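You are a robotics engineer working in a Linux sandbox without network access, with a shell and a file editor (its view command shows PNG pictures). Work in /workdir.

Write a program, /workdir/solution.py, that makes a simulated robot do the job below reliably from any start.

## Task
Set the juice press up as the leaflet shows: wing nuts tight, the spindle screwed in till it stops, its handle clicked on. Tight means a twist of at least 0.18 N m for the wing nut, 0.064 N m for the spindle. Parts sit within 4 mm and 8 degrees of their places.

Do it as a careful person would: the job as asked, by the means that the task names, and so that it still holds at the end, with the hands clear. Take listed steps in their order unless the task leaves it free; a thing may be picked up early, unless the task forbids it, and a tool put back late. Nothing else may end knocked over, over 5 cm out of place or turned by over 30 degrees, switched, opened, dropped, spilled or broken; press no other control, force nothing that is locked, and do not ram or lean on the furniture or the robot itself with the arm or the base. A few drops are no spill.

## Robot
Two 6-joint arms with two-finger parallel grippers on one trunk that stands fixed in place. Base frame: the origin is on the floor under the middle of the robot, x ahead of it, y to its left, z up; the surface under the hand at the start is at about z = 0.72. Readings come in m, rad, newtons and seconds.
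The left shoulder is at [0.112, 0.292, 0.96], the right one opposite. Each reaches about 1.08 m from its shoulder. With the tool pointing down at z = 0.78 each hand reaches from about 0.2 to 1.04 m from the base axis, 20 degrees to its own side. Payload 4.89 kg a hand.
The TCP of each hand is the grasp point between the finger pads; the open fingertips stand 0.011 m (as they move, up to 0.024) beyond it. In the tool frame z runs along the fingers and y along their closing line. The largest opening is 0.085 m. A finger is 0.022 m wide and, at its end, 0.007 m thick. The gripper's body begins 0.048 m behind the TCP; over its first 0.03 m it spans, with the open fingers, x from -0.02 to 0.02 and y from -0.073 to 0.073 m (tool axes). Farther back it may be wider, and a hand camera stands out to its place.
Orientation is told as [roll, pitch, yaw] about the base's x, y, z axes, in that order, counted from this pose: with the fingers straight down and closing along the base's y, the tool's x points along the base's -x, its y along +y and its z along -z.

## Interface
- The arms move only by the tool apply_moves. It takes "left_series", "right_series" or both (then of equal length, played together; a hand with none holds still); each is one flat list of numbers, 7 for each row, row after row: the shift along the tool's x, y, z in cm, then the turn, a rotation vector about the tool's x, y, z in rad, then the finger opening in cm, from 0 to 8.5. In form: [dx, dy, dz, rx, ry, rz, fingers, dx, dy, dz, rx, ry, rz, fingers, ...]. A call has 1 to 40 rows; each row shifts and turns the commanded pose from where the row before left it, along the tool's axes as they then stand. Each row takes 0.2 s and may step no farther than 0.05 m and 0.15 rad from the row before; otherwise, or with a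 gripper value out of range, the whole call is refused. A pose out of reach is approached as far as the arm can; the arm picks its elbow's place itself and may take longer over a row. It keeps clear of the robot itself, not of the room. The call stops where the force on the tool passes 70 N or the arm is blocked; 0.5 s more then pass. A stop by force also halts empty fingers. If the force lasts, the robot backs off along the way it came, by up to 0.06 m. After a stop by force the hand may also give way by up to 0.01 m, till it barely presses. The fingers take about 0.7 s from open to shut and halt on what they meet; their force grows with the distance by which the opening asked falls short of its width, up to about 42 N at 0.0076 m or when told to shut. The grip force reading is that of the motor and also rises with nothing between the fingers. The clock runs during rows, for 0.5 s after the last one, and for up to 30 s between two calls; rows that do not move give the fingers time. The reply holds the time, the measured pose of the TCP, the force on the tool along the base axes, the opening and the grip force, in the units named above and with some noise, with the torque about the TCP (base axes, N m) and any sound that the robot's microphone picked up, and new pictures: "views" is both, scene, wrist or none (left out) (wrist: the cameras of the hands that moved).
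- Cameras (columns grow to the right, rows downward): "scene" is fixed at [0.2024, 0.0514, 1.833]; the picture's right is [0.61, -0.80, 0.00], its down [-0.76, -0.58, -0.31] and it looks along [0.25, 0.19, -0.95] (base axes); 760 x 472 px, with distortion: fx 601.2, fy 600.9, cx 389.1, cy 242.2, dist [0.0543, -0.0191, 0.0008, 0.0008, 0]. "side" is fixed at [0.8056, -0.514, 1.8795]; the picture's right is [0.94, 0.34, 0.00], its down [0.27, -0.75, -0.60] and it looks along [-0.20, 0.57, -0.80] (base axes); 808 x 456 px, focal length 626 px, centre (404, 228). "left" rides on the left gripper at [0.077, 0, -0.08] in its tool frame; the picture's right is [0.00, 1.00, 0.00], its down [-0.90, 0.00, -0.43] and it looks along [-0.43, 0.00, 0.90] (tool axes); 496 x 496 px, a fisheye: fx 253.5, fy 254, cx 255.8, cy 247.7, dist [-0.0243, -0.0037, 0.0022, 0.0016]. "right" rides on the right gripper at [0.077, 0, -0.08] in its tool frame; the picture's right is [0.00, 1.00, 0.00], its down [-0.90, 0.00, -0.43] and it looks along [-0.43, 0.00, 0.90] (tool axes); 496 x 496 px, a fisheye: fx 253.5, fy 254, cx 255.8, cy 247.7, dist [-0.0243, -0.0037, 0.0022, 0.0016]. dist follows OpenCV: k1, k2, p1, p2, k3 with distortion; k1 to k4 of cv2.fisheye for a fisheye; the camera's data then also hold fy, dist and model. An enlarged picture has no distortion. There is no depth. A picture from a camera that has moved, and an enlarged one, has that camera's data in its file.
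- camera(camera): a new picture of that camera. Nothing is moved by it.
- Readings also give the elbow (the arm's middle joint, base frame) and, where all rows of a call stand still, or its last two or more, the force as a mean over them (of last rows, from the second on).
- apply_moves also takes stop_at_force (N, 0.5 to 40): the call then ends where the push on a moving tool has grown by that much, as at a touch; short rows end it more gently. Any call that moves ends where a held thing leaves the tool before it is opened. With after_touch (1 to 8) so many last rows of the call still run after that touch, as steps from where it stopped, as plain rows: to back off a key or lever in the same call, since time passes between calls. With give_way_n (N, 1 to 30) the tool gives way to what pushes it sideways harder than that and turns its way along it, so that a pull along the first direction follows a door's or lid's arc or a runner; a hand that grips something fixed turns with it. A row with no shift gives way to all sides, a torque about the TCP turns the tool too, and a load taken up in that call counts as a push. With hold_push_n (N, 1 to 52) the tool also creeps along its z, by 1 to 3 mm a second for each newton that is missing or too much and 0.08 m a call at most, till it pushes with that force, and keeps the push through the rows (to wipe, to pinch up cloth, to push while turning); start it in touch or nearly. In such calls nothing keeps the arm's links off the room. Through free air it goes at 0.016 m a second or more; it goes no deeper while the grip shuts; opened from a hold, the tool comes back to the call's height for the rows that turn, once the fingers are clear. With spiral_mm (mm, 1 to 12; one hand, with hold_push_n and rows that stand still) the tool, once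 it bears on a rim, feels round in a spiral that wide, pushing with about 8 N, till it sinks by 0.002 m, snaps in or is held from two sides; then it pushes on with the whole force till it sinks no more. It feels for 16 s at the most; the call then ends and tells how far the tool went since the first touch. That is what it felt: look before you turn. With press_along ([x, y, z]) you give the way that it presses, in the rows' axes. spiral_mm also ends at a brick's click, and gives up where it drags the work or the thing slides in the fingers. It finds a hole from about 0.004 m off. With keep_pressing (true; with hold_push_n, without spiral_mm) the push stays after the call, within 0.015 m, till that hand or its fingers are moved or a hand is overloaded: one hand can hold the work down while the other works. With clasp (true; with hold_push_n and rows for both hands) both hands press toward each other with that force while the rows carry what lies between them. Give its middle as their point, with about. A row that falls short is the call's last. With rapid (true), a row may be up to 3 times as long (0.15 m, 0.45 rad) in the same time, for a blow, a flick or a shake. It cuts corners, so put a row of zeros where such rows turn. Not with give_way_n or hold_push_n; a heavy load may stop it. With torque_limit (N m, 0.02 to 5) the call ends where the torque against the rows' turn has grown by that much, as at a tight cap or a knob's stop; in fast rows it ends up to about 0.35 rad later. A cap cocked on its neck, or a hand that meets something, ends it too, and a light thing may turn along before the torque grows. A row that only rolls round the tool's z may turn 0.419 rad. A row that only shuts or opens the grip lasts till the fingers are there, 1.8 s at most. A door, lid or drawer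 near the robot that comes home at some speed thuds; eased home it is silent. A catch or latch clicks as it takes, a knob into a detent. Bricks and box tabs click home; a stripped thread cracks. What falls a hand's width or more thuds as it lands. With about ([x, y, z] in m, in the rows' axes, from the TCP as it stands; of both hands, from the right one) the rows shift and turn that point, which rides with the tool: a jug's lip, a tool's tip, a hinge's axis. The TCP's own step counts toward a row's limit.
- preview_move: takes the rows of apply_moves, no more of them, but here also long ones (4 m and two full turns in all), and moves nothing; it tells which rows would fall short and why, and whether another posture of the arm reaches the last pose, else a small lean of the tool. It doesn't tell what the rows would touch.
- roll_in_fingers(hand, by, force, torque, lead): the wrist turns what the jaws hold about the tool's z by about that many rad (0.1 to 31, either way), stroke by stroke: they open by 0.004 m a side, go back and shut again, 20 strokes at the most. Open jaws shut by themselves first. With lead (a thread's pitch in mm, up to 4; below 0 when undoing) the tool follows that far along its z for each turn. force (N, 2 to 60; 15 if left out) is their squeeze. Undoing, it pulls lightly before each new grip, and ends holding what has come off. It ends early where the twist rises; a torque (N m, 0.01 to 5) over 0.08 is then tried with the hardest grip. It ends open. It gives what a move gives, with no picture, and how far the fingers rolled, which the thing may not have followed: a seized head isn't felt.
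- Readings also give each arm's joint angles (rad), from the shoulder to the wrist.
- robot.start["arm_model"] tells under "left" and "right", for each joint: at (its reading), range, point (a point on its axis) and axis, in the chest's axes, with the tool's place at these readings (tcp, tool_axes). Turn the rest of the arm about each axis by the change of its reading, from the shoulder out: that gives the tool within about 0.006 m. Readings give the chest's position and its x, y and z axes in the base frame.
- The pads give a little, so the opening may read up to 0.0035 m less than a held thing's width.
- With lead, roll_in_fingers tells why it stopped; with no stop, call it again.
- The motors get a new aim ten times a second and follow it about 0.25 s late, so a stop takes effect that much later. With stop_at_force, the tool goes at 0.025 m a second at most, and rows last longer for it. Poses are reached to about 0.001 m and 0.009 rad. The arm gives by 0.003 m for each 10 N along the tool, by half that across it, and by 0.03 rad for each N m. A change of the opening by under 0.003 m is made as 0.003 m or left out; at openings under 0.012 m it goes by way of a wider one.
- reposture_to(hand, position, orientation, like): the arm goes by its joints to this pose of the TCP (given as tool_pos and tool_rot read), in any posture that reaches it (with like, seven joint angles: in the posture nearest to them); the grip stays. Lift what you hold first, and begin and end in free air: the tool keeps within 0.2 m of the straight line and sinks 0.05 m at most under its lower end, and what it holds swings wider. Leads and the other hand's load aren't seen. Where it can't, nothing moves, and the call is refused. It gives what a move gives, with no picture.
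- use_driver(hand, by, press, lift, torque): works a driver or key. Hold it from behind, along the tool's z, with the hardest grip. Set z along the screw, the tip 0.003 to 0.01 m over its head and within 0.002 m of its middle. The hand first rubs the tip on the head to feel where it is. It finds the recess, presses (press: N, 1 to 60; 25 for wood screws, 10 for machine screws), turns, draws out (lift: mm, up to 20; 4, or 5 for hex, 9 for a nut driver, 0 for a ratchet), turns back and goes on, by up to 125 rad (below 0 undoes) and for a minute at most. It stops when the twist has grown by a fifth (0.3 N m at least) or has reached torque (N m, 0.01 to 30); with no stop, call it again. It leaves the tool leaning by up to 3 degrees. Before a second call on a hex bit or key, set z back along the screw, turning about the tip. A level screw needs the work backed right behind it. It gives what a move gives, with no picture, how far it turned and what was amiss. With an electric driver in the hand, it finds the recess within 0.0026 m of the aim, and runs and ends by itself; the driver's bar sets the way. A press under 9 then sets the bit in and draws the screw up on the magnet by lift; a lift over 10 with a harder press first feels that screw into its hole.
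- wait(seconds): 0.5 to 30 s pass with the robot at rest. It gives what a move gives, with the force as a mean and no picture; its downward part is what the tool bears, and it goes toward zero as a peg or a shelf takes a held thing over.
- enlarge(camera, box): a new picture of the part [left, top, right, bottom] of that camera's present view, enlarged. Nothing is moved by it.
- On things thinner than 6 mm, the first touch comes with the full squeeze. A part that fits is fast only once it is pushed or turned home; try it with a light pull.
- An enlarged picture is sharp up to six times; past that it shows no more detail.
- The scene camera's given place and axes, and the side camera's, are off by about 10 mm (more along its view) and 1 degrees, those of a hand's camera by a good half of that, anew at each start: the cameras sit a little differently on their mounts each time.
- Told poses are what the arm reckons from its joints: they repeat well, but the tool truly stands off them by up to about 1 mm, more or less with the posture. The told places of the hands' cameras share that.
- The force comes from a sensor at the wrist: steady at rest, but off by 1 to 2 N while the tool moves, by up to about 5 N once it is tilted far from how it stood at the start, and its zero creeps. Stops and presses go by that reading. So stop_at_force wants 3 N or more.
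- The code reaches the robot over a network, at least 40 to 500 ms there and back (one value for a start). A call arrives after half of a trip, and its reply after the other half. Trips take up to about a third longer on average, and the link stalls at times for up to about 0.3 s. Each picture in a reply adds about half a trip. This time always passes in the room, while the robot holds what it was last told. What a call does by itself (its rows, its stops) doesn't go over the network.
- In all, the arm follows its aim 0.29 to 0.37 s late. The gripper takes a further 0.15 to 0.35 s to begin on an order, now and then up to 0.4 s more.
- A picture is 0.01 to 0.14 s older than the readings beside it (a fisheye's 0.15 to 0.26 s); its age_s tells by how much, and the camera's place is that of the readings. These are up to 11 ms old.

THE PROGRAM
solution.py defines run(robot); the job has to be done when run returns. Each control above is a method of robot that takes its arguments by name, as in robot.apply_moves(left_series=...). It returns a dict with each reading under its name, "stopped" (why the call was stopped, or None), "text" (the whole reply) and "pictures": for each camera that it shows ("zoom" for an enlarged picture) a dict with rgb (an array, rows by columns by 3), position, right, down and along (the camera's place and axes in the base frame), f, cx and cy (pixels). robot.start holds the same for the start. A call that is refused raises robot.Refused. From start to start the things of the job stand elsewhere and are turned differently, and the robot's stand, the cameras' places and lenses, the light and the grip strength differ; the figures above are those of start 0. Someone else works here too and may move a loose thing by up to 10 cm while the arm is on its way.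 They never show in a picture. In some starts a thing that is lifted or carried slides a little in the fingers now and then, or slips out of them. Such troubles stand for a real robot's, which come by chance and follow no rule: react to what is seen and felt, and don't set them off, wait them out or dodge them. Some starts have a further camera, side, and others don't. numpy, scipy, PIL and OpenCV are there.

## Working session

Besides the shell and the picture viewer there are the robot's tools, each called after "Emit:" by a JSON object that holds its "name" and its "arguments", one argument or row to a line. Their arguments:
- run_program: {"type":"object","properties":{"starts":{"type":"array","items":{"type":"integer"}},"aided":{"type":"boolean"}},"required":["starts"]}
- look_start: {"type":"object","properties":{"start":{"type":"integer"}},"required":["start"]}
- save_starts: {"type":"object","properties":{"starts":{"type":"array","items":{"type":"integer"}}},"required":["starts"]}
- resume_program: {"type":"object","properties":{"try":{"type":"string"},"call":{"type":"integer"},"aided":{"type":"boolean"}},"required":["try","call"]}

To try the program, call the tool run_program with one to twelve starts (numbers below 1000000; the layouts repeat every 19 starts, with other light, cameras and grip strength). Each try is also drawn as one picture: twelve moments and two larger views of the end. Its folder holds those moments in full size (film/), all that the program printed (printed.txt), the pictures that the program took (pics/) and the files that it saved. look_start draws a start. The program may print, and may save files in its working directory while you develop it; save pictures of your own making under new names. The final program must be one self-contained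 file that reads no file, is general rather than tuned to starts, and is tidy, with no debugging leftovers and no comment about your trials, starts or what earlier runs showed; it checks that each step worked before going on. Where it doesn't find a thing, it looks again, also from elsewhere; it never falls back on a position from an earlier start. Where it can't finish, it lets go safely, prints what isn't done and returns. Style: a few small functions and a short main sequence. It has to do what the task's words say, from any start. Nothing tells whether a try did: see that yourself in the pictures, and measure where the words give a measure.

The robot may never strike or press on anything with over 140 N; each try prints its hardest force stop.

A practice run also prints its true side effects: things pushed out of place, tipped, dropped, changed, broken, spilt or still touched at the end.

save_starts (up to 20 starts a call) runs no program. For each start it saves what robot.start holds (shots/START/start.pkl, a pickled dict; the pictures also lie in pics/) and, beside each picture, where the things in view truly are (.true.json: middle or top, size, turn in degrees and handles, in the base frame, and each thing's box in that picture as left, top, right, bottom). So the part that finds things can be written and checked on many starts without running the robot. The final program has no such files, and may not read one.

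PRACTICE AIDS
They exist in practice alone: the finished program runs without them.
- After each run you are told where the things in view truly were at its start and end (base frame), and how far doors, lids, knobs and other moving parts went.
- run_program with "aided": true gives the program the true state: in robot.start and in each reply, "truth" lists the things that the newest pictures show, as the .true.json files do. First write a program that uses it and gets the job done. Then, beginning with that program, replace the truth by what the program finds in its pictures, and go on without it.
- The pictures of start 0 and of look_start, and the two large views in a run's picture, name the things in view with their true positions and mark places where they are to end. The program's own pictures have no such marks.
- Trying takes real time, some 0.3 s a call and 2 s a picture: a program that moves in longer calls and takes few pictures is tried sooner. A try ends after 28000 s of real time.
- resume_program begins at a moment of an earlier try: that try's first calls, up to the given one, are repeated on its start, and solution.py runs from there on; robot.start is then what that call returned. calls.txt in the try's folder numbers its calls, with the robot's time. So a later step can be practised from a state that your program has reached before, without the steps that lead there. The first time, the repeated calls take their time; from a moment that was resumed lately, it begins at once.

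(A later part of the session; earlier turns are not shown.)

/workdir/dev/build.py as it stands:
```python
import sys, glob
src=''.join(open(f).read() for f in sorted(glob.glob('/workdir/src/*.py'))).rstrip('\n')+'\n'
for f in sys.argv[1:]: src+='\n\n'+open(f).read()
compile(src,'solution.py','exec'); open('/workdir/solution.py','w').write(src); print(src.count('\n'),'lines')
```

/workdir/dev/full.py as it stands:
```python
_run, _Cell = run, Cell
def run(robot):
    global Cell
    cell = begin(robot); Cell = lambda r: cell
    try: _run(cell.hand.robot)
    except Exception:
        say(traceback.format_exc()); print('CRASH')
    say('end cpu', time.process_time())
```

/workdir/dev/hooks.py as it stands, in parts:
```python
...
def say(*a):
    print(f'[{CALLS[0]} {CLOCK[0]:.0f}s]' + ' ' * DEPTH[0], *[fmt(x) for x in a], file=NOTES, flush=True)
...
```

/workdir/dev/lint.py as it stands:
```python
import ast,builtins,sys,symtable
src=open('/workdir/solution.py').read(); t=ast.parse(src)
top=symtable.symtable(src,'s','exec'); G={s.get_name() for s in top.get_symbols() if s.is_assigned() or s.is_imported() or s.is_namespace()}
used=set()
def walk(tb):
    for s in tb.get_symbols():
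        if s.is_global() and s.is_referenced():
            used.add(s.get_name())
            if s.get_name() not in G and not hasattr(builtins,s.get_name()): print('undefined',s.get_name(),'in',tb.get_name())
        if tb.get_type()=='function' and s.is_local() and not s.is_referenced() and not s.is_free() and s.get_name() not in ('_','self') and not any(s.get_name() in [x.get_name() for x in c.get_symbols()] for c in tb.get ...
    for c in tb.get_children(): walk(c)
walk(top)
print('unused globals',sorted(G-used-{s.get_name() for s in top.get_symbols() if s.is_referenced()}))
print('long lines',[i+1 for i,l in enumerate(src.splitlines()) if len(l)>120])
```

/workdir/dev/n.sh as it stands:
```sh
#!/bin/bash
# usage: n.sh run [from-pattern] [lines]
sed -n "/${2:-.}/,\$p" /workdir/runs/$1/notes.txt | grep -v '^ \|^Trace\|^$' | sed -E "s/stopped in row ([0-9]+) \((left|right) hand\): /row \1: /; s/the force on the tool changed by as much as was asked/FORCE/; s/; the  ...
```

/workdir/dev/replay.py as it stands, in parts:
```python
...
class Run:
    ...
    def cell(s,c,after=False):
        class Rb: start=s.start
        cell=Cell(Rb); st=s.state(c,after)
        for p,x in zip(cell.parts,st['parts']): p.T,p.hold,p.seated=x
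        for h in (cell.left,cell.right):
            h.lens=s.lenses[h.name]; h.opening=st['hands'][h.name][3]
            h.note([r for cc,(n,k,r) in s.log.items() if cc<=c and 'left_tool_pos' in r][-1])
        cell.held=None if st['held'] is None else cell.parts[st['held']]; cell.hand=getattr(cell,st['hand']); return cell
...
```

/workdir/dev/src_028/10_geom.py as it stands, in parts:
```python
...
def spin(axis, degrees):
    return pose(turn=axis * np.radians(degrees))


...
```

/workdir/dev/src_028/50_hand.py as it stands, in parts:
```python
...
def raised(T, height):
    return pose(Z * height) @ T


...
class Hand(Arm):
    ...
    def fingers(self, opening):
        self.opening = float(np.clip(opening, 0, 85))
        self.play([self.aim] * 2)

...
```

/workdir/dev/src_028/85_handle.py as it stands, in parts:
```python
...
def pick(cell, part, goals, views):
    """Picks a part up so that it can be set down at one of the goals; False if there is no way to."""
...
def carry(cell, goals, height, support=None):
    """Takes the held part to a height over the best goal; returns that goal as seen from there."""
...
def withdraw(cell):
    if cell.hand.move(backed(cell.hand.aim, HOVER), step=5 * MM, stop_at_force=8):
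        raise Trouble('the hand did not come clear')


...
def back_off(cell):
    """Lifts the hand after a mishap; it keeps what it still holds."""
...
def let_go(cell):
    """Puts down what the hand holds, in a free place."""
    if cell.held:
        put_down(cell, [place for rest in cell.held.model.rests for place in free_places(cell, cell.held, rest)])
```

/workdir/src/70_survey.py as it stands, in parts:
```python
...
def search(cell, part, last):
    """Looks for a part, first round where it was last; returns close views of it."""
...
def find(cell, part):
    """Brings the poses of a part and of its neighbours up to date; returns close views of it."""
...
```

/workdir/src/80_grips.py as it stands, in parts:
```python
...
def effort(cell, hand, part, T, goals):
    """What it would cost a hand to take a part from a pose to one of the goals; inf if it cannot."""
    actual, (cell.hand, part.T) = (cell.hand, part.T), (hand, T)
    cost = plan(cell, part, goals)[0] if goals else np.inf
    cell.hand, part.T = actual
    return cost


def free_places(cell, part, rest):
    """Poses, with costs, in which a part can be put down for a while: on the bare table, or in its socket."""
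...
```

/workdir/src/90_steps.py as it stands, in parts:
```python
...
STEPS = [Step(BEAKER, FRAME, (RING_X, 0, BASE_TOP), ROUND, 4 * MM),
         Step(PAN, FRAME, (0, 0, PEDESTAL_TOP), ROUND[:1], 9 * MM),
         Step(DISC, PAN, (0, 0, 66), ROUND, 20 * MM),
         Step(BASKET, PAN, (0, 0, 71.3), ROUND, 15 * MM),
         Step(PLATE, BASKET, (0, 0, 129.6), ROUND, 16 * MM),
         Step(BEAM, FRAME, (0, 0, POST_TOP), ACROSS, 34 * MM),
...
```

Emit:
{"name": "run_program", "arguments": {
  "starts": [89,90,91,92,93,95,96,97]
}}

```text
start 89: the program ran to its end; ended at 710 s after 218 calls; force stops 0; side effects: none; picture: runs/029_start89/film.png
truly, at the start (base frame, m): juice beaker middle [0.566, 0.541, 0.741], turned 6.0 degrees; juice pan middle [0.707, 0.555, 0.732], turned -99.0 degrees; drain disc middle [0.527, 0.227, 0.73], turned -81.0 degrees; press basket middle [0.512, 0.341, 0.757], turned 29.0 degrees; pressing plate middle [0.651, 0.687, 0.736], turned 21.0 degrees; cross beam middle [0.809, 0.099, 0.751], turned 84.0 degrees; washer middle [0.555, 0.167, 0.738], turned -87.0 degrees; washer middle [0.559, 0.102, 0.738], turned -87.0 degrees; wing nut middle [0.831, 0.334, 0.728], turned -144.0 degrees; wing nut middle [0.648, 0.212, 0.736], turned 125.0 degrees; spindle middle [0.651, 0.046, 0.784], turned -87.0 degrees; press handle middle [0.566, 0.031, 0.737], turned 10.0 degrees; auger middle [0.59, -0.114, 0.76], turned -96.0 degrees
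truly, at the end (base frame, m): juice beaker middle [0.634, 0.361, 0.753], turned -83.0 degrees; juice pan middle [0.712, 0.362, 0.794], turned -90.0 degrees; drain disc middle [0.727, 0.362, 0.791], turned -171.0 degrees; press basket middle [0.727, 0.362, 0.828], turned -58.0 degrees; pressing plate middle [0.726, 0.362, 0.865], turned -25.0 degrees; cross beam middle [0.809, 0.099, 0.751], turned 84.0 degrees; washer middle [0.555, 0.167, 0.738], turned -87.0 degrees; washer middle [0.559, 0.102, 0.738], turned -87.0 degrees; wing nut middle [0.831, 0.334, 0.728], turned -144.0 degrees; wing nut middle [0.648, 0.212, 0.736], turned 125.0 degrees; spindle middle [0.651, 0.046, 0.784], turned -87.0 degrees; press handle middle [0.566, 0.031, 0.737], turned 10.0 degrees
basket, attempt 1: the basket does not sit in its place
The juice press is set up.

start 90: the program ran to its end; ended at 382 s after 170 calls; force stops 0; side effects: none; picture: runs/029_start90/film.png
truly, at the start (base frame, m): juice beaker middle [0.443, 0.576, 0.741], turned 157.0 degrees; juice pan middle [0.71, 0.478, 0.732], turned 27.0 degrees; drain disc middle [0.459, 0.177, 0.725], turned -170.0 degrees; press basket middle [0.424, 0.404, 0.757], turned 144.0 degrees; pressing plate middle [0.743, 0.637, 0.736], turned -126.0 degrees; cross beam middle [0.775, 0.113, 0.751], turned -77.0 degrees; washer middle [0.545, 0.132, 0.738], turned -90.0 degrees; washer middle [0.545, 0.067, 0.738], turned -90.0 degrees; wing nut middle [0.586, 0.182, 0.728], turned -67.0 degrees; wing nut middle [0.464, 0.097, 0.728], turned 170.0 degrees; spindle middle [0.635, 0.007, 0.784], turned -90.0 degrees; press handle middle [0.694, 0.141, 0.737], turned 87.0 degrees
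truly, at the end (base frame, m): juice beaker middle [0.585, 0.312, 0.753], turned 99.0 degrees; juice pan middle [0.662, 0.312, 0.794], turned -90.0 degrees; drain disc middle [0.676, 0.312, 0.791], turned -94.0 degrees; press basket middle [0.677, 0.313, 0.828], turned 177.0 degrees; pressing plate middle [0.676, 0.313, 0.865], turned 157.0 degrees; cross beam middle [0.775, 0.113, 0.751], turned -77.0 degrees; washer middle [0.545, 0.132, 0.738], turned -90.0 degrees; washer middle [0.545, 0.067, 0.738], turned -90.0 degrees; wing nut middle [0.586, 0.182, 0.728], turned -67.0 degrees; wing nut middle [0.464, 0.097, 0.728], turned 170.0 degrees; spindle middle [0.635, 0.007, 0.784], turned -90.0 degrees; press handle middle [0.694, 0.141, 0.737], turned 87.0 degrees
The juice press is set up.

start 91: the program ran to its end; ended at 583 s after 203 calls; force stops 0; side effects: none; picture: runs/029_start91/film.png
truly, at the start (base frame, m): juice beaker middle [0.596, 0.522, 0.741], turned -78.0 degrees; juice pan middle [0.863, 0.513, 0.732], turned 0.0 degrees; drain disc middle [0.719, 0.06, 0.733], turned 170.0 degrees; press basket middle [0.587, 0.205, 0.757], turned 57.0 degrees; pressing plate middle [0.421, 0.405, 0.736], turned -159.0 degrees; cross beam middle [0.89, 0.022, 0.751], turned -90.0 degrees; washer middle [0.645, 0.082, 0.738], turned -90.0 degrees; washer middle [0.645, 0.017, 0.738], turned -90.0 degrees; wing nut middle [0.886, 0.198, 0.728], turned 138.0 degrees; wing nut middle [0.846, 0.05, 0.736], turned -71.0 degrees; spindle middle [0.735, -0.043, 0.784], turned -90.0 degrees; press handle middle [0.523, -0.035, 0.729], turned 137.0 degrees; auger middle [0.64, -0.214, 0.76], turned -96.0 degrees
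truly, at the end (base frame, m): juice beaker middle [0.684, 0.263, 0.753], turned 160.0 degrees; juice pan middle [0.76, 0.262, 0.794], turned -91.0 degrees; drain disc middle [0.775, 0.261, 0.791], turned 64.0 degrees; press basket middle [0.775, 0.262, 0.828], turned 30.0 degrees; pressing plate middle [0.775, 0.262, 0.865], turned -100.0 degrees; cross beam middle [0.89, 0.022, 0.751], turned -90.0 degrees; washer middle [0.645, 0.082, 0.738], turned -90.0 degrees; washer middle [0.645, 0.017, 0.738], turned -90.0 degrees; wing nut middle [0.886, 0.198, 0.728], turned 138.0 degrees; wing nut middle [0.846, 0.05, 0.736], turned -71.0 degrees; spindle middle [0.735, -0.043, 0.784], turned -90.0 degrees; press handle middle [0.523, -0.035, 0.729], turned 137.0 degrees
pan, attempt 1: the arm did not arrive: stopped in row 11 (left hand): the held thing left the tool; the commanded pose is now the measured one
pan, attempt 2: the pan is not in the hand
basket, attempt 1: the arm did not arrive: stopped in row 8 (left hand): the held thing left the tool; the commanded pose is now the measured one
basket, attempt 2: the basket is not in the hand
The juice press is set up.

start 92: the program ran to its end; ended at 748 s after 205 calls; force stops 0; side effects: none; picture: runs/029_start92/film.png
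truly, at the start (base frame, m): juice beaker middle [0.574, 0.413, 0.741], turned -45.0 degrees; juice pan middle [0.708, 0.391, 0.732], turned -84.0 degrees; drain disc middle [0.545, -0.094, 0.733], turned 165.0 degrees; press basket middle [0.424, 0.315, 0.757], turned 134.0 degrees; pressing plate middle [0.651, 0.525, 0.736], turned -124.0 degrees; cross beam middle [0.711, -0.016, 0.741], turned 168.0 degrees; washer middle [0.545, 0.032, 0.738], turned -90.0 degrees; washer middle [0.545, -0.033, 0.738], turned -90.0 degrees; wing nut middle [0.395, -0.117, 0.728], turned 114.0 degrees; wing nut middle [0.526, 0.303, 0.728], turned 176.0 degrees; spindle middle [0.635, -0.093, 0.784], turned -90.0 degrees; press handle middle [0.793, 0.165, 0.729], turned 73.0 degrees; cone sieve middle [0.62, -0.214, 0.76], turned 89.0 degrees; parts board middle [0.668, -0.028, 0.74], turned -90.0 degrees; auger middle [0.54, -0.264, 0.76], turned -96.0 degrees
truly, at the end (base frame, m): juice beaker middle [0.584, 0.212, 0.753], turned -29.0 degrees; juice pan middle [0.662, 0.211, 0.794], turned -89.0 degrees; drain disc middle [0.676, 0.211, 0.791], turned -99.0 degrees; press basket middle [0.677, 0.21, 0.828], turned 42.0 degrees; pressing plate middle [0.676, 0.21, 0.865], turned -180.0 degrees; cross beam middle [0.711, -0.016, 0.741], turned 168.0 degrees; washer middle [0.545, 0.032, 0.738], turned -90.0 degrees; washer middle [0.545, -0.033, 0.738], turned -90.0 degrees; wing nut middle [0.395, -0.117, 0.728], turned 114.0 degrees; wing nut middle [0.526, 0.303, 0.728], turned 176.0 degrees; spindle middle [0.635, -0.093, 0.784], turned -90.0 degrees; press handle middle [0.793, 0.165, 0.729], turned 73.0 degrees
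The juice press is set up.

start 93: the program ran to its end; ended at 402 s after 177 calls; force stops 0; side effects: none; picture: runs/029_start93/film.png
truly, at the start (base frame, m): juice beaker middle [0.448, 0.486, 0.741], turned 103.0 degrees; juice pan middle [0.657, 0.398, 0.732], turned -87.0 degrees; drain disc middle [0.657, 0.067, 0.733], turned 49.0 degrees; press basket middle [0.383, 0.329, 0.757], turned 54.0 degrees; pressing plate middle [0.703, 0.529, 0.736], turned -170.0 degrees; cross beam middle [0.693, 0.045, 0.745], turned -119.0 degrees; washer middle [0.481, 0.031, 0.738], turned -90.0 degrees; washer middle [0.481, -0.034, 0.738], turned -90.0 degrees; wing nut middle [0.851, -0.101, 0.728], turned -35.0 degrees; wing nut middle [0.52, 0.026, 0.736], turned 60.0 degrees; spindle middle [0.571, -0.094, 0.784], turned -90.0 degrees; press handle middle [0.467, 0.125, 0.729], turned -86.0 degrees
truly, at the end (base frame, m): juice beaker middle [0.534, 0.212, 0.753], turned 162.0 degrees; juice pan middle [0.612, 0.212, 0.794], turned -90.0 degrees; drain disc middle [0.626, 0.211, 0.791], turned 112.0 degrees; press basket middle [0.626, 0.211, 0.828], turned 53.0 degrees; pressing plate middle [0.625, 0.211, 0.865], turned -109.0 degrees; cross beam middle [0.315, 0.052, 0.733], turned -30.0 degrees; washer middle [0.481, 0.031, 0.738], turned -90.0 degrees; washer middle [0.481, -0.034, 0.738], turned -90.0 degrees; wing nut middle [0.851, -0.101, 0.728], turned -35.0 degrees; wing nut middle [0.52, 0.026, 0.736], turned 60.0 degrees; spindle middle [0.571, -0.094, 0.784], turned -90.0 degrees; press handle middle [0.467, 0.125, 0.729], turned -86.0 degrees
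The juice press is set up.

start 95: the program ran to its end; ended at 618 s after 181 calls; force stops 0; side effects: none; picture: runs/029_start95/film.png
truly, at the start (base frame, m): juice beaker middle [0.422, 0.456, 0.741], turned -54.0 degrees; juice pan middle [0.624, 0.44, 0.732], turned 19.0 degrees; drain disc middle [0.379, 0.183, 0.725], turned -52.0 degrees; press basket middle [0.324, 0.316, 0.757], turned 106.0 degrees; pressing plate middle [0.552, 0.585, 0.736], turned -8.0 degrees; cross beam middle [0.69, 0.022, 0.751], turned -90.0 degrees; washer middle [0.445, 0.082, 0.738], turned -90.0 degrees; washer middle [0.445, 0.017, 0.738], turned -90.0 degrees; wing nut middle [0.68, 0.162, 0.728], turned 125.0 degrees; wing nut middle [0.563, -0.079, 0.736], turned 1.0 degrees; spindle middle [0.535, -0.043, 0.784], turned -90.0 degrees; press handle middle [0.678, 0.264, 0.729], turned 69.0 degrees; cone sieve middle [0.52, -0.164, 0.76], turned 89.0 degrees; parts board middle [0.568, 0.022, 0.74], turned -90.0 degrees; mill seal middle [0.61, -0.14, 0.76], turned -13.0 degrees; auger middle [0.44, -0.214, 0.76], turned -96.0 degrees
truly, at the end (base frame, m): juice beaker middle [0.485, 0.262, 0.753], turned -129.0 degrees; juice pan middle [0.562, 0.263, 0.794], turned -90.0 degrees; drain disc middle [0.576, 0.263, 0.791], turned 26.0 degrees; press basket middle [0.577, 0.263, 0.828], turned 149.0 degrees; pressing plate middle [0.576, 0.263, 0.865], turned 65.0 degrees; cross beam middle [0.69, 0.022, 0.751], turned -90.0 degrees; washer middle [0.445, 0.082, 0.738], turned -90.0 degrees; washer middle [0.445, 0.017, 0.738], turned -90.0 degrees; wing nut middle [0.68, 0.162, 0.728], turned 125.0 degrees; wing nut middle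 [0.563, -0.079, 0.736], turned 1.0 degrees; spindle middle [0.535, -0.043, 0.784], turned -90.0 degrees; press handle middle [0.678, 0.264, 0.729], turned 69.0 degrees
basket, attempt 1: the basket slid in the fingers
The juice press is set up.

start 96: the program ran to its end; ended at 670 s after 184 calls; force stops 0; side effects: none; picture: runs/029_start96/film.png
truly, at the start (base frame, m): juice beaker middle [0.436, 0.496, 0.741], turned 162.0 degrees; juice pan middle [0.7, 0.5, 0.732], turned -95.0 degrees; drain disc middle [0.601, 0.16, 0.733], turned -26.0 degrees; press basket middle [0.395, 0.344, 0.757], turned -108.0 degrees; pressing plate middle [0.562, 0.518, 0.736], turned -16.0 degrees; cross beam middle [0.709, 0.007, 0.746], turned -8.0 degrees; washer middle [0.495, 0.132, 0.738], turned -90.0 degrees; washer middle [0.495, 0.067, 0.738], turned -90.0 degrees; wing nut middle [0.358, -0.02, 0.728], turned 179.0 degrees; wing nut middle [0.362, 0.182, 0.728], turned 51.0 degrees; spindle middle [0.585, 0.007, 0.784], turned -90.0 degrees; press handle middle [0.739, 0.228, 0.729], turned -112.0 degrees; cone sieve middle [0.57, -0.114, 0.76], turned 89.0 degrees; auger middle [0.49, -0.164, 0.76], turned -96.0 degrees; mill seal middle [0.66, -0.09, 0.76], turned -13.0 degrees; parts board middle [0.618, 0.072, 0.74], turned -90.0 degrees
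truly, at the end (base frame, m): juice beaker middle [0.534, 0.312, 0.753], turned 12.0 degrees; juice pan middle [0.611, 0.312, 0.794], turned -89.0 degrees; drain disc middle [0.625, 0.313, 0.791], turned 82.0 degrees; press basket middle [0.625, 0.312, 0.828], turned 132.0 degrees; pressing plate middle [0.625, 0.312, 0.865], turned 30.0 degrees; cross beam middle [0.709, 0.007, 0.746], turned -8.0 degrees; washer middle [0.495, 0.132, 0.738], turned -90.0 degrees; washer middle [0.495, 0.067, 0.738], turned -90.0 degrees; wing nut middle [0.358, -0.02, 0.728], turned 179.0 degrees; wing nut middle [0.362, 0.182, 0.728], turned 51.0 degrees; spindle middle [0.585, 0.007, 0.784], turned -90.0 degrees; press handle middle [0.739, 0.228, 0.729], turned -112.0 degrees
The juice press is set up.

start 97: the program ran to its end; ended at 115 s after 40 calls; force stops 0; side effects: none; picture: runs/029_start97/film.png
truly, at the start (base frame, m): juice beaker middle [0.422, 0.52, 0.741], turned 93.0 degrees; juice pan middle [0.734, 0.385, 0.732], turned -97.0 degrees; drain disc middle [0.44, 0.033, 0.725], turned 154.0 degrees; press basket middle [0.401, 0.276, 0.757], turned 131.0 degrees; pressing plate middle [0.743, 0.502, 0.736], turned -89.0 degrees; cross beam middle [0.485, -0.033, 0.742], turned 121.0 degrees; washer middle [0.526, 0.04, 0.738], turned -89.0 degrees; washer middle [0.527, -0.025, 0.738], turned -89.0 degrees; wing nut middle [0.735, -0.09, 0.736], turned -103.0 degrees; wing nut middle [0.541, 0.187, 0.729], turned 163.0 degrees; spindle middle [0.618, -0.084, 0.784], turned -89.0 degrees; press handle middle [0.681, 0.062, 0.737], turned 39.0 degrees; parts board middle [0.649, -0.018, 0.74], turned -89.0 degrees; cone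 sieve middle [0.62, -0.214, 0.76], turned 89.0 degrees; mill seal middle [0.71, -0.19, 0.76], turned -13.0 degrees; auger middle [0.54, -0.264, 0.76], turned -96.0 degrees
truly, at the end (base frame, m): juice beaker middle [0.422, 0.52, 0.741], turned 93.0 degrees; juice pan middle [0.734, 0.385, 0.732], turned -97.0 degrees; drain disc middle [0.44, 0.033, 0.725], turned 154.0 degrees; press basket middle [0.309, 0.254, 0.757], turned 164.0 degrees; pressing plate middle [0.743, 0.502, 0.736], turned -89.0 degrees; cross beam middle [0.485, -0.033, 0.742], turned 121.0 degrees; washer middle [0.526, 0.04, 0.738], turned -89.0 degrees; washer middle [0.527, -0.025, 0.738], turned -89.0 degrees; wing nut middle [0.735, -0.09, 0.736], turned -103.0 degrees; wing nut middle [0.541, 0.187, 0.729], turned 163.0 degrees; spindle middle [0.618, -0.084, 0.784], turned -89.0 degrees; press handle middle [0.681, 0.062, 0.737], turned 39.0 degrees
Stopped: the basket is not in the hand. Not fitted: beaker, pan, drain disc, basket, pressing plate
```

```bash
cd /workdir; for d in runs/029_*; do echo "== $d"; grep -h "TUMBLE\|TROUBLE\|find pan\|find basket\|put_aside\|approach Grip(w[45] \|approach Grip(w10" $d/notes.txt | sed -E 's/^\[([0-9]+) [0-9]+s\] +/\1 /; s/ cpu.*//' | cut -c1-75 | paste -sd'|' | cut -c1-1100; done
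```

```text
== runs/029_start89
26 find basket <-213.3,-19.8,-0.1 l0.0 y2> 0.706|29 approach Grip(w4 c0.5 tilt24) <-213.2,-19.7,-0.1 l0.0 y2> 0.749 lean 24|42 TUMBLED basket <-289.8,136.3,45.6 l90.2 y-0>|47 find pan <-4.0,191.9,-0.7 l0.0 y-9> 0.609|50 approach Grip(w4 c0.5 tilt45) <-3.9,191.9,-0.7 l0.0 y-9> 0.769 lean 45|63 TUMBLED pan <-310.0,-29.0,59.9 l115.2 y90>|98 find pan <-186.0,121.1,0.1 l0.0 y-103> 0.67|101 approach Grip(w4 c0.0 tilt0) <-185.9,121.2,-0.0 l0.0 y-103> 0.746 lean |142 find basket <-259.4,114.0,45.4 l91.1 y-47> 0.561|147 approach Grip(w5 c1.1 tilt60) <-259.2,114.1,43.8 l90.6 y-47> 0.756 lean|172 find basket <2.5,-1.2,71.4 l0.4 y-28> 0.567|172 confirm TROUBLE the basket does not sit in its place|178 find basket <2.6,-1.0,71.6 l0.3 y-28> 0.565|181 approach Grip(w4 c0.0 tilt0) <2.5,-1.0,71.7 l0.4 y-29> 0.792 lean 0
== runs/029_start90
26 find basket <-251.4,91.8,0.0 l0.0 y2> 0.683|29 approach Grip(w4 c0.5 tilt24) <-251.3,91.9,-0.0 l0.0 y1> 0.683 lean 24|38 carry TROUBLE there is no room to set the basket down|38 TUMBLE FAILED basket there is no room to set the basket down|51 find pan <29.0,177.9,0.6 l0.0 y117> 0.75|54 approach Grip(w4 c0.5 tilt45) <29.1,178.2,1.4 l0.0 y117> 0.579 lean 45|57 close_on TROUBLE the fingers met something beside the pan|57 TUMBLE FAILED pan the fingers met something beside the pan|86 find pan <-47.0,220.1,0.1 l0.0 y116> 0.762|89 approach Grip(w4 c0.0 tilt12) <-46.6,219.9,0.6 l0.0 y116> 0.717 lean 12|130 find basket <-270.8,39.2,0.1 l0.0 y-61> 0.682|133 approach Grip(w4 c0.0 tilt0) <-270.8,39.3,0.0 l0.0 y-61> 0.737 lean 0
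== runs/029_start91
26 find basket <-188.1,-56.7,0.5 l0.0 y-0> 0.683|29 approach Grip(w4 c0.5 tilt24) <-187.9,-56.6,0.3 l0.0 y-0> 0.655 lean 24|38 carry TROUBLE the basket is not in the hand|38 TUMBLE FAILED basket the basket is not in the hand|40 NOT TUMBLED pan|67 find pan <88.1,265.3,0.2 l0.0 y90> 0.756|70 approach Grip(w4 c0.5 tilt12) <88.3,265.5,0.2 l0.0 y90> 0.728 lean 12|78 carry TROUBLE the arm did not arrive: stopped in row 11 (left hand): the|87 find basket <-294.6,17.9,0.1 l0.0 y2> 0.629|91 find pan <-214.1,263.9,0.2 l0.0 y91> 0.733|94 approach Grip(w4 c0.5 tilt0) <-214.4,264.0,0.1 l0.0 y91> 0.744 lean 0|135 find basket <-294.4,17.8,0.3 l0.0 y-0> 0.664|138 approach Grip(w4 c0.0 tilt0) <-294.5,17.8,0.4 l0.0 y-0> 0.662 lean 0|146 carry TROUBLE the arm did not arrive: stopped in row 8 (left hand): the|163 find basket <-280.1,-37.8,0.1 l0.0 y2> 0.67|166 approach Grip(w4 c0.0 tilt0) <-280.0,-37.6,0.2 l0.0 y2> 0.638 lean 0
== runs/029_start92
50 find basket <-250.8,103.6,0.7 l0.0 y3> 0.535|53 approach Grip(w4 c0.5 tilt24) <-250.9,103.5,0.7 l0.0 y2> 0.702 lean 24|66 TUMBLED basket <-269.6,276.8,46.1 l90.4 y-0>|71 find pan <46.7,180.3,0.0 l0.0 y6> 0.604|74 approach Grip(w4 c0.5 tilt45) <46.5,180.7,1.3 l0.0 y7> 0.659 lean 45|87 TUMBLED pan <-299.4,-34.8,60.7 l115.1 y-120>|114 find pan <-319.8,-64.6,0.0 l0.0 y157> 0.721|117 approach Grip(w4 c0.0 tilt0) <-319.6,-64.3,0.1 l0.0 y156> 0.76 lean 0|158 find basket <-256.9,252.6,46.6 l90.9 y23> 0.586|161 approach Grip(w5 c1.1 tilt60) <-256.3,253.3,46.1 l91.1 y23> 0.7 lean 31|182 find basket <1.8,-2.3,71.4 l0.3 y-42> 0.676
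== runs/029_start93
26 find basket <-241.8,117.1,0.3 l0.0 y1> 0.684|29 approach Grip(w4 c0.5 tilt24) <-241.7,117.0,0.5 l0.0 y0> 0.764 lean 24|39 TUMBLE FAILED basket the basket slid in the fingers|41 NOT TUMBLED pan|68 find pan <46.3,186.9,0.4 l0.0 y3> 0.748|71 approach Grip(w4 c0.0 tilt0) <46.1,186.6,0.8 l0.0 y3> 0.735 lean 0|90 put_aside False drain disc <31.5,-144.4,8.6 l0.0 y-1>|110 put_aside True cross beam <-310.3,-160.2,1.0 l0.1 y-30>|137 find basket <-240.4,118.6,0.6 l0.0 y0> 0.72|140 approach Grip(w4 c0.0 tilt0) <-240.3,118.6,0.5 l0.0 y-0> 0.759 lean 0
== runs/029_start95
30 find basket <-251.4,53.7,0.5 l0.0 y-2> 0.655|33 approach Grip(w4 c0.5 tilt24) <-251.4,53.6,0.6 l0.0 y-2> 0.741 lean 24|48 TUMBLED basket <-308.1,-251.3,45.1 l90.0 y150>|75 find pan <44.4,191.0,0.2 l0.0 y109> 0.752|78 approach Grip(w4 c0.0 tilt12) <44.5,190.8,0.5 l0.0 y109> 0.711 lean 12|119 find basket <-312.6,-224.0,46.3 l90.6 y150> 0.658|122 approach Grip(w5 c1.1 tilt60) <-312.5,-224.4,46.1 l90.8 y150> 0.734 lea|132 fit_on TROUBLE the basket slid in the fingers|139 find basket <-328.3,-203.8,46.0 l91.1 y113> 0.68|142 approach Grip(w5 c1.1 tilt60) <-328.2,-204.2,46.0 l91.2 y113> 0.557 lea
== runs/029_start96
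30 find basket <-230.3,32.3,-0.0 l0.0 y1> 0.695|33 approach Grip(w4 c0.5 tilt24) <-230.4,32.3,0.2 l0.0 y2> 0.757 lean 24|49 TUMBLED basket <-348.1,-251.3,43.8 l90.0 y150>|54 find pan <88.7,186.7,-0.0 l0.0 y-6> 0.729|57 approach Grip(w4 c0.5 tilt45) <88.7,186.7,-0.4 l0.0 y-5> 0.745 lean 45|71 TUMBLED pan <-275.0,290.1,60.6 l115.0 y-150>|98 find pan <-328.4,295.1,-0.1 l0.0 y-139> 0.797|101 approach Grip(w4 c0.5 tilt12) <-328.9,295.2,0.4 l0.0 y-139> 0.754 lean |142 find basket <-348.3,-230.1,46.2 l90.6 y138> 0.681|145 approach Grip(w5 c1.1 tilt60) <-348.4,-230.4,45.7 l90.8 y138> 0.744 lea
== runs/029_start97
26 find basket <-273.3,64.4,0.1 l0.0 y-1> 0.662|29 approach Grip(w4 c0.5 tilt24) <-273.5,64.3,0.6 l0.0 y-2> 0.741 lean 24|37 carry TROUBLE the arm did not arrive: stopped in row 16 (left hand): the|37 TUMBLE FAILED basket the arm did not arrive: stopped in row 16 (left han
```

```bash
cd /workdir && cat > /tmp/a.py <<'E'
import re,glob,collections,numpy as np
st=collections.defaultdict(list)
for d in sorted(glob.glob('/workdir/runs/02[148]_*')):
    name=None; n=0
    for l in open(d+'/notes.txt'):
        if m:=re.search(r'\] +find ([a-z ]+) <',l): name=m[1]
        if m:=re.search(r'approach Grip\((.*?)\)',l): g=m[1]
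        if 'close_on' in l: n=0
        if m:=re.search(r'hold <.*moved (\[.*?\]) (\[.*?\])',l):
            a,b=np.linalg.norm(eval(m[1])),np.linalg.norm(eval(m[2])); n+=1
            st[name,min(n,2)].append((round(a,1),round(b,1),d[-11:].replace('_start','/'),g))
for k,v in sorted(st.items()):
    a=np.array([x[:2] for x in v]); print(k,len(v),np.median(a,0),[f'{x[0]}mm {x[1]}d {x[2]}' for x in v if x[0]>3 or x[1]>5][:7])
E
python /tmp/a.py | cut -c1-260; W=140 dev/n.sh 029_start91 'approach' 12;  W=140 dev/n.sh 029_start89 'find basket <-259' 24
```

```text
('basket', 1) 37 [1.9 0.4] ['5.0mm 2.0d 021/20', '3.8mm 0.5d 021/32', '4.8mm 2.1d 024/58', '6.6mm 3.1d 028/84', '6.1mm 2.9d 028/84']
('basket', 2) 35 [0.4 0.5] ['6.1mm 2.5d 024/58', '4.2mm 1.3d 028/81']
('beaker', 1) 34 [0.7 0.4] []
('beaker', 2) 34 [0.6 0.3] []
('cross beam', 1) 41 [0.6 0.5] ['3.9mm 7.0d 024/55', '1.3mm 5.9d 024/55']
('cross beam', 2) 43 [0.6 0.2] ['13.5mm 15.1d 024/55']
('drain disc', 1) 34 [0.45 0.4 ] []
('drain disc', 2) 34 [0.6 0.3] ['2.8mm 9.4d 021/35']
('handle', 1) 30 [0.6 0.3] []
('handle', 2) 32 [0.7 0.4] ['5.7mm 2.1d 021/31', '3.3mm 0.4d 021/35']
('pan', 1) 41 [1.2 0.9] []
('pan', 2) 37 [0.4 0.4] ['7.5mm 7.0d 024/49', '7.2mm 8.4d 024/52']
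('pressing plate', 1) 32 [0.8  0.55] []
('pressing plate', 2) 32 [0.5 0.3] []
('spindle', 1) 29 [0.5 0.4] []
('spindle', 2) 34 [0.7 0.3] ['4.2mm 1.1d 028/84']
('washer', 1) 64 [0.5 0.4] []
('washer', 2) 63 [0.6 0.3] []
('wing nut', 1) 97 [0.6 1. ] ['6.5mm 1.6d 024/59', '5.0mm 0.8d 028/81']
('wing nut', 2) 94 [0.6 0.7] ['0.7mm 5.6d 024/52']
[29 83s] approach Grip(w4 c0.5 tilt24) <-187.9,-56.6,0.3 l0.0 y-0> 0.655 lean 24
[34 94s] close_on gap 4.5 F [0.5,-1.7,-0.9] off [0.3,0.4,-0.5]
[36 96s] hold <-187.5,-54.8,20.3 l1.1 y-0> moved [-2.7,0.3,-1.6] [0.6,0.7,0.2] 0.593 gap 4.5 F [0.3,-1.6,-5.3]
[38 102s]  carry TROUBLE the basket is not in the hand
[38 102s] TUMBLE FAILED basket the basket is not in the hand
[40 108s] NOT TUMBLED pan
[40 108s]  shut_in False wing nut <103.6,-71.0,8.3 l90.0 y137>
[45 131s]   find beaker <-179.1,260.0,-0.1 l0.0 y1> 0.711
[48 139s]   approach Grip(w43 c0.0 tilt12) <-179.1,260.0,0.0 l0.0 y1> 0.699 lean 12
[53 150s]   close_on gap 43.2 F [-0.1,0.3,1.0] off [-0.1,-0.0,-0.6]
[55 152s]   hold <-179.3,260.8,20.4 l0.4 y1> moved [-0.9,0.0,0.1] [-0.0,-0.4,0.0] 0.702 gap 43.2 F [-0.3,0.3,-0.5]
[57 172s]    hold <-91.2,-0.3,30.1 l0.4 y-120> moved [0.2,-0.6,-0.1] [-0.2,0.1,0.0] 0.646 gap 43.2 F [-0.2,-0.3,0.1]
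[142 520s]   find basket <-259.4,114.0,45.4 l91.1 y-47> 0.561
[147 539s]   approach Grip(w5 c1.1 tilt60) <-259.2,114.1,43.8 l90.6 y-47> 0.756 lean 39 cpu 14s
[152 556s]   close_on gap 4.4 F [1.4,-0.9,-1.8] off [-0.2,0.0,-0.8]
[154 558s]   hold <-256.0,114.3,63.7 l89.0 y-48> moved [-2.3,-0.4,0.6] [0.9,1.1,1.0] 0.64 gap 4.4 F [1.7,-0.9,-6.2]
[156 568s]    hold <11.0,19.6,96.9 l11.6 y178> moved [3.6,0.5,14.2] [-1.3,11.7,0.9] 0.607 gap 2.3 F [2.2,-0.8,-6.2]
[158 577s]    hold <-1.6,-3.3,100.4 l3.1 y-30> moved [1.4,-1.2,1.9] [0.8,2.9,1.1] 0.593 gap 2.3 F [1.1,2.4,-1.9]
[160 580s]    hold <-1.3,-0.1,100.1 l1.9 y-30> moved [0.1,0.3,0.1] [0.3,1.7,0.5] 0.651 gap 2.3 F [1.2,2.1,-2.2]
[160 580s]   carry <0.7,0.8,71.3 l0.0 y-30> 0.649 lean 45
[162 585s]      ! {stop_at_force: 8} row 10: FORCE[] F [0.9,2.5,-1.9] M [-0.32,-0.06,0.14]
[163 591s]      ! {hold_push_n: 8,spiral_mm: 4} row 3: it sank and bears again,or is held from two sides[] F [0.6,2.5,-0.5] M [-0.22,-0.1,0.
[164 593s]   lower <5.5,0.2,70.9 l0.1 y-30> gap 2.3 F [0.7,2.1,-2.4]
[166 599s]   release gap 9.9 F [0.8,1.9,1.1]
[172 607s]    find basket <2.5,-1.2,71.4 l0.4 y-28> 0.567
[172 607s]    confirm TROUBLE the basket does not sit in its place
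[178 619s]   find basket <2.6,-1.0,71.6 l0.3 y-28> 0.565
[181 627s]   approach Grip(w4 c0.0 tilt0) <2.5,-1.0,71.7 l0.4 y-29> 0.792 lean 0
[186 638s]   close_on gap 4.4 F [0.1,0.0,1.1] off [-0.1,-0.1,-0.3]
[188 641s]   hold <1.4,0.9,91.7 l0.2 y-29> moved [-0.4,1.7,-0.0] [-0.2,-0.2,0.4] 0.665 gap 4.4 F [0.1,-0.1,-3.8]
[190 643s]    hold <-0.4,1.2,100.1 l0.3 y-30> moved [0.1,0.3,0.0] [-0.1,-0.1,0.2] 0.635 gap 4.4 F [-0.3,0.2,-3.7]
[190 643s]   carry <1.7,1.1,71.3 l0.0 y-30> 0.766 lean 1
[192 649s]   lower <1.4,0.8,72.5 l0.3 y-30> gap 4.4 F [0.2,-0.1,-2.5]
[194 655s]   release gap 12.0 F [0.4,0.3,-0.4]
[195 655s]   confirm basket <1.6,0.4,72.0 l0.4 y-30> 0.767
[195 655s] do DONE basket cpu 25s
```

```bash
cd /workdir && export OMP_NUM_THREADS=1 OPENBLAS_NUM_THREADS=1 && cat > dev/tumble.py <<'E'
# ======== the pan is flipped on purpose first (testing only)
_survey = survey
def survey(cell):
    _survey(cell)
    seed = int(abs(cell.hand.robot.start['left_tool_pos'][0]) * 1e4); rng = np.random.default_rng(seed)
    part, rests = cell.parts[3], [spin(Y, 122), spin(Y, -122), spin(X, 122), spin(X, -122)]
    for _ in range(3):
        try:
            for i in rng.permutation(len(rests)):
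                places = [(c + rng.random() * 2, raised(T, .015)) for c, T in free_places(cell, part, rests[i])]
                if places and effort(cell, cell.left, part, part.T, places) < np.inf and pick(cell, part, places, find(cell, part)):
                    carry(cell, places, 0); cell.hand.fingers(70); cell.hand.fingers(70); cell.held = None; withdraw(cell)
                    part.lost = True; part.tried = []; say('TUMBLED', part, part.T); break
            else: say('NOT TUMBLED', part); return
        except Trouble as e:
            say('TUMBLE FAILED', part, e)
            with contextlib.suppress(Trouble): back_off(cell); let_go(cell)
        find(cell, part)
        if part.fallen: return
del STEPS[2:]
E
python dev/build.py dev/hooks.py dev/tumble.py dev/full.py; python dev/lint.py | grep undefined
```

```text
1935 lines
```

Emit:
{"name": "run_program", "arguments": {
  "starts": [89,91,92,96,97,98]
}}

```text
start 89: the program ran to its end; ended at 376 s after 147 calls; force stops 0; side effects: none; picture: runs/030_start89/film.png
truly, at the start (base frame, m): juice beaker middle [0.566, 0.541, 0.741], turned 6.0 degrees; juice pan middle [0.707, 0.555, 0.732], turned -99.0 degrees; drain disc middle [0.527, 0.227, 0.73], turned -81.0 degrees; press basket middle [0.512, 0.341, 0.757], turned 29.0 degrees; pressing plate middle [0.651, 0.687, 0.736], turned 21.0 degrees; cross beam middle [0.809, 0.099, 0.751], turned 84.0 degrees; washer middle [0.555, 0.167, 0.738], turned -87.0 degrees; washer middle [0.559, 0.102, 0.738], turned -87.0 degrees; wing nut middle [0.831, 0.334, 0.728], turned -144.0 degrees; wing nut middle [0.648, 0.212, 0.736], turned 125.0 degrees; spindle middle [0.651, 0.046, 0.784], turned -87.0 degrees;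 press handle middle [0.566, 0.031, 0.737], turned 10.0 degrees; auger middle [0.59, -0.114, 0.76], turned -96.0 degrees
truly, at the end (base frame, m): juice beaker middle [0.633, 0.362, 0.753], turned -54.0 degrees; juice pan middle [0.443, 0.587, 0.732], turned -120.0 degrees; drain disc middle [0.527, 0.227, 0.73], turned -81.0 degrees; press basket middle [0.512, 0.341, 0.757], turned 29.0 degrees; pressing plate middle [0.651, 0.687, 0.736], turned 21.0 degrees; cross beam middle [0.809, 0.099, 0.751], turned 84.0 degrees; washer middle [0.555, 0.167, 0.738], turned -87.0 degrees; washer middle [0.559, 0.102, 0.738], turned -87.0 degrees; wing nut middle [0.831, 0.334, 0.728], turned -144.0 degrees; wing nut middle [0.648, 0.212, 0.736], turned 125.0 degrees; spindle middle [0.651, 0.046, 0.784], turned -87.0 degrees; press handle middle [0.566, 0.031, 0.737], turned 10.0 degrees
pan, attempt 1: there is no free way for the arm
pan, attempt 2: there is no free way for the arm
pan, attempt 3: there is no free way for the arm
pan, attempt 4: there is no free way for the arm
pan, attempt 5: there is no free way for the arm
Stopped: the pan could not be fitted. Not fitted: pan

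start 91: the program ran to its end; ended at 163 s after 68 calls; force stops 0; side effects: none; picture: runs/030_start91/film.png
truly, at the start (base frame, m): juice beaker middle [0.596, 0.522, 0.741], turned -78.0 degrees; juice pan middle [0.863, 0.513, 0.732], turned 0.0 degrees; drain disc middle [0.719, 0.06, 0.733], turned 170.0 degrees; press basket middle [0.587, 0.205, 0.757], turned 57.0 degrees; pressing plate middle [0.421, 0.405, 0.736], turned -159.0 degrees; cross beam middle [0.89, 0.022, 0.751], turned -90.0 degrees; washer middle [0.645, 0.082, 0.738], turned -90.0 degrees; washer middle [0.645, 0.017, 0.738], turned -90.0 degrees; wing nut middle [0.886, 0.198, 0.728], turned 138.0 degrees; wing nut middle [0.846, 0.05, 0.736], turned -71.0 degrees; spindle middle [0.735, -0.043, 0.784], turned -90.0 degrees; press handle middle [0.523, -0.035, 0.729], turned 137.0 degrees; auger middle [0.64, -0.214, 0.76], turned -96.0 degrees
truly, at the end (base frame, m): juice beaker middle [0.684, 0.262, 0.753], turned -157.0 degrees; juice pan middle [0.761, 0.262, 0.794], turned -89.0 degrees; drain disc middle [0.719, 0.06, 0.733], turned 170.0 degrees; press basket middle [0.587, 0.205, 0.757], turned 57.0 degrees; pressing plate middle [0.421, 0.405, 0.736], turned -159.0 degrees; cross beam middle [0.89, 0.022, 0.751], turned -90.0 degrees; washer middle [0.645, 0.082, 0.738], turned -90.0 degrees; washer middle [0.645, 0.017, 0.738], turned -90.0 degrees; wing nut middle [0.886, 0.198, 0.728], turned 138.0 degrees; wing nut middle [0.846, 0.05, 0.736], turned -71.0 degrees; spindle middle [0.735, -0.043, 0.784], turned -90.0 degrees; press handle middle [0.523, -0.035, 0.729], turned 137.0 degrees
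The juice press is set up.

start 92: the program ran to its end; ended at 239 s after 90 calls; force stops 0; side effects: none; picture: runs/030_start92/film.png
truly, at the start (base frame, m): juice beaker middle [0.574, 0.413, 0.741], turned -45.0 degrees; juice pan middle [0.708, 0.391, 0.732], turned -84.0 degrees; drain disc middle [0.545, -0.094, 0.733], turned 165.0 degrees; press basket middle [0.424, 0.315, 0.757], turned 134.0 degrees; pressing plate middle [0.651, 0.525, 0.736], turned -124.0 degrees; cross beam middle [0.711, -0.016, 0.741], turned 168.0 degrees; washer middle [0.545, 0.032, 0.738], turned -90.0 degrees; washer middle [0.545, -0.033, 0.738], turned -90.0 degrees; wing nut middle [0.395, -0.117, 0.728], turned 114.0 degrees; wing nut middle [0.526, 0.303, 0.728], turned 176.0 degrees; spindle middle [0.635, -0.093, 0.784], turned -90.0 degrees; press handle middle [0.793, 0.165, 0.729], turned 73.0 degrees; cone sieve middle [0.62, -0.214, 0.76], turned 89.0 degrees; parts board middle [0.668, -0.028, 0.74], turned -90.0 degrees; auger middle [0.54, -0.264, 0.76], turned -96.0 degrees
truly, at the end (base frame, m): juice beaker middle [0.584, 0.212, 0.753], turned 167.0 degrees; juice pan middle [0.661, 0.212, 0.794], turned -90.0 degrees; drain disc middle [0.545, -0.094, 0.733], turned 165.0 degrees; press basket middle [0.424, 0.315, 0.757], turned 134.0 degrees; pressing plate middle [0.651, 0.525, 0.736], turned -124.0 degrees; cross beam middle [0.711, -0.016, 0.741], turned 168.0 degrees; washer middle [0.545, 0.032, 0.738], turned -90.0 degrees; washer middle [0.545, -0.033, 0.738], turned -90.0 degrees; wing nut middle [0.395, -0.117, 0.728], turned 114.0 degrees; wing nut middle [0.526, 0.303, 0.728], turned 176.0 degrees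; spindle middle [0.635, -0.093, 0.784], turned -90.0 degrees; press handle middle [0.793, 0.165, 0.729], turned 73.0 degrees
The juice press is set up.

start 96: the program ran to its end; ended at 179 s after 66 calls; force stops 0; side effects: none; picture: runs/030_start96/film.png
truly, at the start (base frame, m): juice beaker middle [0.436, 0.496, 0.741], turned 162.0 degrees; juice pan middle [0.7, 0.5, 0.732], turned -95.0 degrees; drain disc middle [0.601, 0.16, 0.733], turned -26.0 degrees; press basket middle [0.395, 0.344, 0.757], turned -108.0 degrees; pressing plate middle [0.562, 0.518, 0.736], turned -16.0 degrees; cross beam middle [0.709, 0.007, 0.746], turned -8.0 degrees; washer middle [0.495, 0.132, 0.738], turned -90.0 degrees; washer middle [0.495, 0.067, 0.738], turned -90.0 degrees; wing nut middle [0.358, -0.02, 0.728], turned 179.0 degrees; wing nut middle [0.362, 0.182, 0.728], turned 51.0 degrees; spindle middle [0.585, 0.007, 0.784], turned -90.0 degrees; press handle middle [0.739, 0.228, 0.729], turned -112.0 degrees; cone sieve middle [0.57, -0.114, 0.76], turned 89.0 degrees; auger middle [0.49, -0.164, 0.76], turned -96.0 degrees; mill seal middle [0.66, -0.09, 0.76], turned -13.0 degrees; parts board middle [0.618, 0.072, 0.74], turned -90.0 degrees
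truly, at the end (base frame, m): juice beaker middle [0.534, 0.312, 0.753], turned 85.0 degrees; juice pan middle [0.612, 0.312, 0.794], turned -90.0 degrees; drain disc middle [0.601, 0.16, 0.733], turned -26.0 degrees; press basket middle [0.395, 0.344, 0.757], turned -108.0 degrees; pressing plate middle [0.562, 0.518, 0.736], turned -16.0 degrees; cross beam middle [0.709, 0.007, 0.746], turned -8.0 degrees; washer middle [0.495, 0.132, 0.738], turned -90.0 degrees; washer middle [0.495, 0.067, 0.738], turned -90.0 degrees; wing nut middle [0.358, -0.02, 0.728], turned 179.0 degrees; wing nut middle [0.362, 0.182, 0.728], turned 51.0 degrees; spindle middle [0.585, 0.007, 0.784], turned -90.0 degrees; press handle middle [0.739, 0.228, 0.729], turned -112.0 degrees
The juice press is set up.

start 97: the program ran to its end; ended at 238 s after 92 calls; force stops 0; side effects: none; picture: runs/030_start97/film.png
truly, at the start (base frame, m): juice beaker middle [0.422, 0.52, 0.741], turned 93.0 degrees; juice pan middle [0.734, 0.385, 0.732], turned -97.0 degrees; drain disc middle [0.44, 0.033, 0.725], turned 154.0 degrees; press basket middle [0.401, 0.276, 0.757], turned 131.0 degrees; pressing plate middle [0.743, 0.502, 0.736], turned -89.0 degrees; cross beam middle [0.485, -0.033, 0.742], turned 121.0 degrees; washer middle [0.526, 0.04, 0.738], turned -89.0 degrees; washer middle [0.527, -0.025, 0.738], turned -89.0 degrees; wing nut middle [0.735, -0.09, 0.736], turned -103.0 degrees; wing nut middle [0.541, 0.187, 0.729], turned 163.0 degrees; spindle middle [0.618, -0.084, 0.784], turned -89.0 degrees; press handle middle [0.681, 0.062, 0.737], turned 39.0 degrees; parts board middle [0.649, -0.018, 0.74], turned -89.0 degrees; cone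 sieve middle [0.62, -0.214, 0.76], turned 89.0 degrees; mill seal middle [0.71, -0.19, 0.76], turned -13.0 degrees; auger middle [0.54, -0.264, 0.76], turned -96.0 degrees
truly, at the end (base frame, m): juice beaker middle [0.585, 0.213, 0.753], turned 156.0 degrees; juice pan middle [0.662, 0.212, 0.794], turned -90.0 degrees; drain disc middle [0.44, 0.033, 0.725], turned 154.0 degrees; press basket middle [0.401, 0.276, 0.757], turned 131.0 degrees; pressing plate middle [0.743, 0.502, 0.736], turned -89.0 degrees; cross beam middle [0.485, -0.033, 0.742], turned 121.0 degrees; washer middle [0.526, 0.04, 0.738], turned -89.0 degrees; washer middle [0.527, -0.025, 0.738], turned -89.0 degrees; wing nut middle [0.735, -0.09, 0.736], turned -103.0 degrees; wing nut middle [0.541, 0.187, 0.729], turned 163.0 degrees; spindle middle [0.618, -0.084, 0.784], turned -89.0 degrees; press handle middle [0.681, 0.062, 0.737], turned 39.0 degrees
The juice press is set up.

start 98: the program ran to its end; ended at 469 s after 231 calls; force stops 0; side effects: none; picture: runs/030_start98/film.png
truly, at the start (base frame, m): juice beaker middle [0.491, 0.372, 0.741], turned -82.0 degrees; juice pan middle [0.718, 0.438, 0.732], turned 83.0 degrees; drain disc middle [0.401, -0.04, 0.725], turned -136.0 degrees; press basket middle [0.382, 0.423, 0.757], turned 160.0 degrees; pressing plate middle [0.541, 0.52, 0.736], turned -94.0 degrees; cross beam middle [0.498, 0.076, 0.747], turned -10.0 degrees; washer middle [0.545, 0.082, 0.739], turned -90.0 degrees; washer middle [0.545, 0.017, 0.738], turned -90.0 degrees; wing nut middle [0.877, -0.019, 0.728], turned 22.0 degrees; wing nut middle [0.797, 0.213, 0.728], turned -93.0 degrees; spindle middle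 [0.635, -0.043, 0.784], turned -90.0 degrees; press handle middle [0.453, 0.21, 0.729], turned 90.0 degrees; cone sieve middle [0.62, -0.164, 0.76], turned 89.0 degrees; auger middle [0.54, -0.214, 0.76], turned -96.0 degrees; parts board middle [0.668, 0.022, 0.74], turned -90.0 degrees; mill seal middle [0.71, -0.14, 0.76], turned -13.0 degrees
truly, at the end (base frame, m): juice beaker middle [0.585, 0.262, 0.753], turned -77.0 degrees; juice pan middle [0.661, 0.262, 0.794], turned -89.0 degrees; drain disc middle [0.401, -0.04, 0.725], turned -136.0 degrees; press basket middle [0.382, 0.423, 0.757], turned 160.0 degrees; pressing plate middle [0.541, 0.52, 0.736], turned -94.0 degrees; cross beam middle [0.498, 0.076, 0.747], turned -10.0 degrees; washer middle [0.545, 0.082, 0.739], turned -90.0 degrees; washer middle [0.545, 0.017, 0.738], turned -90.0 degrees; wing nut middle [0.877, -0.019, 0.728], turned 22.0 degrees; wing nut middle [0.797, 0.213, 0.728], turned -93.0 degrees; spindle middle [0.635, -0.043, 0.784], turned -90.0 degrees; press handle middle [0.453, 0.21, 0.729], turned 90.0 degrees
The juice press is set up.
```

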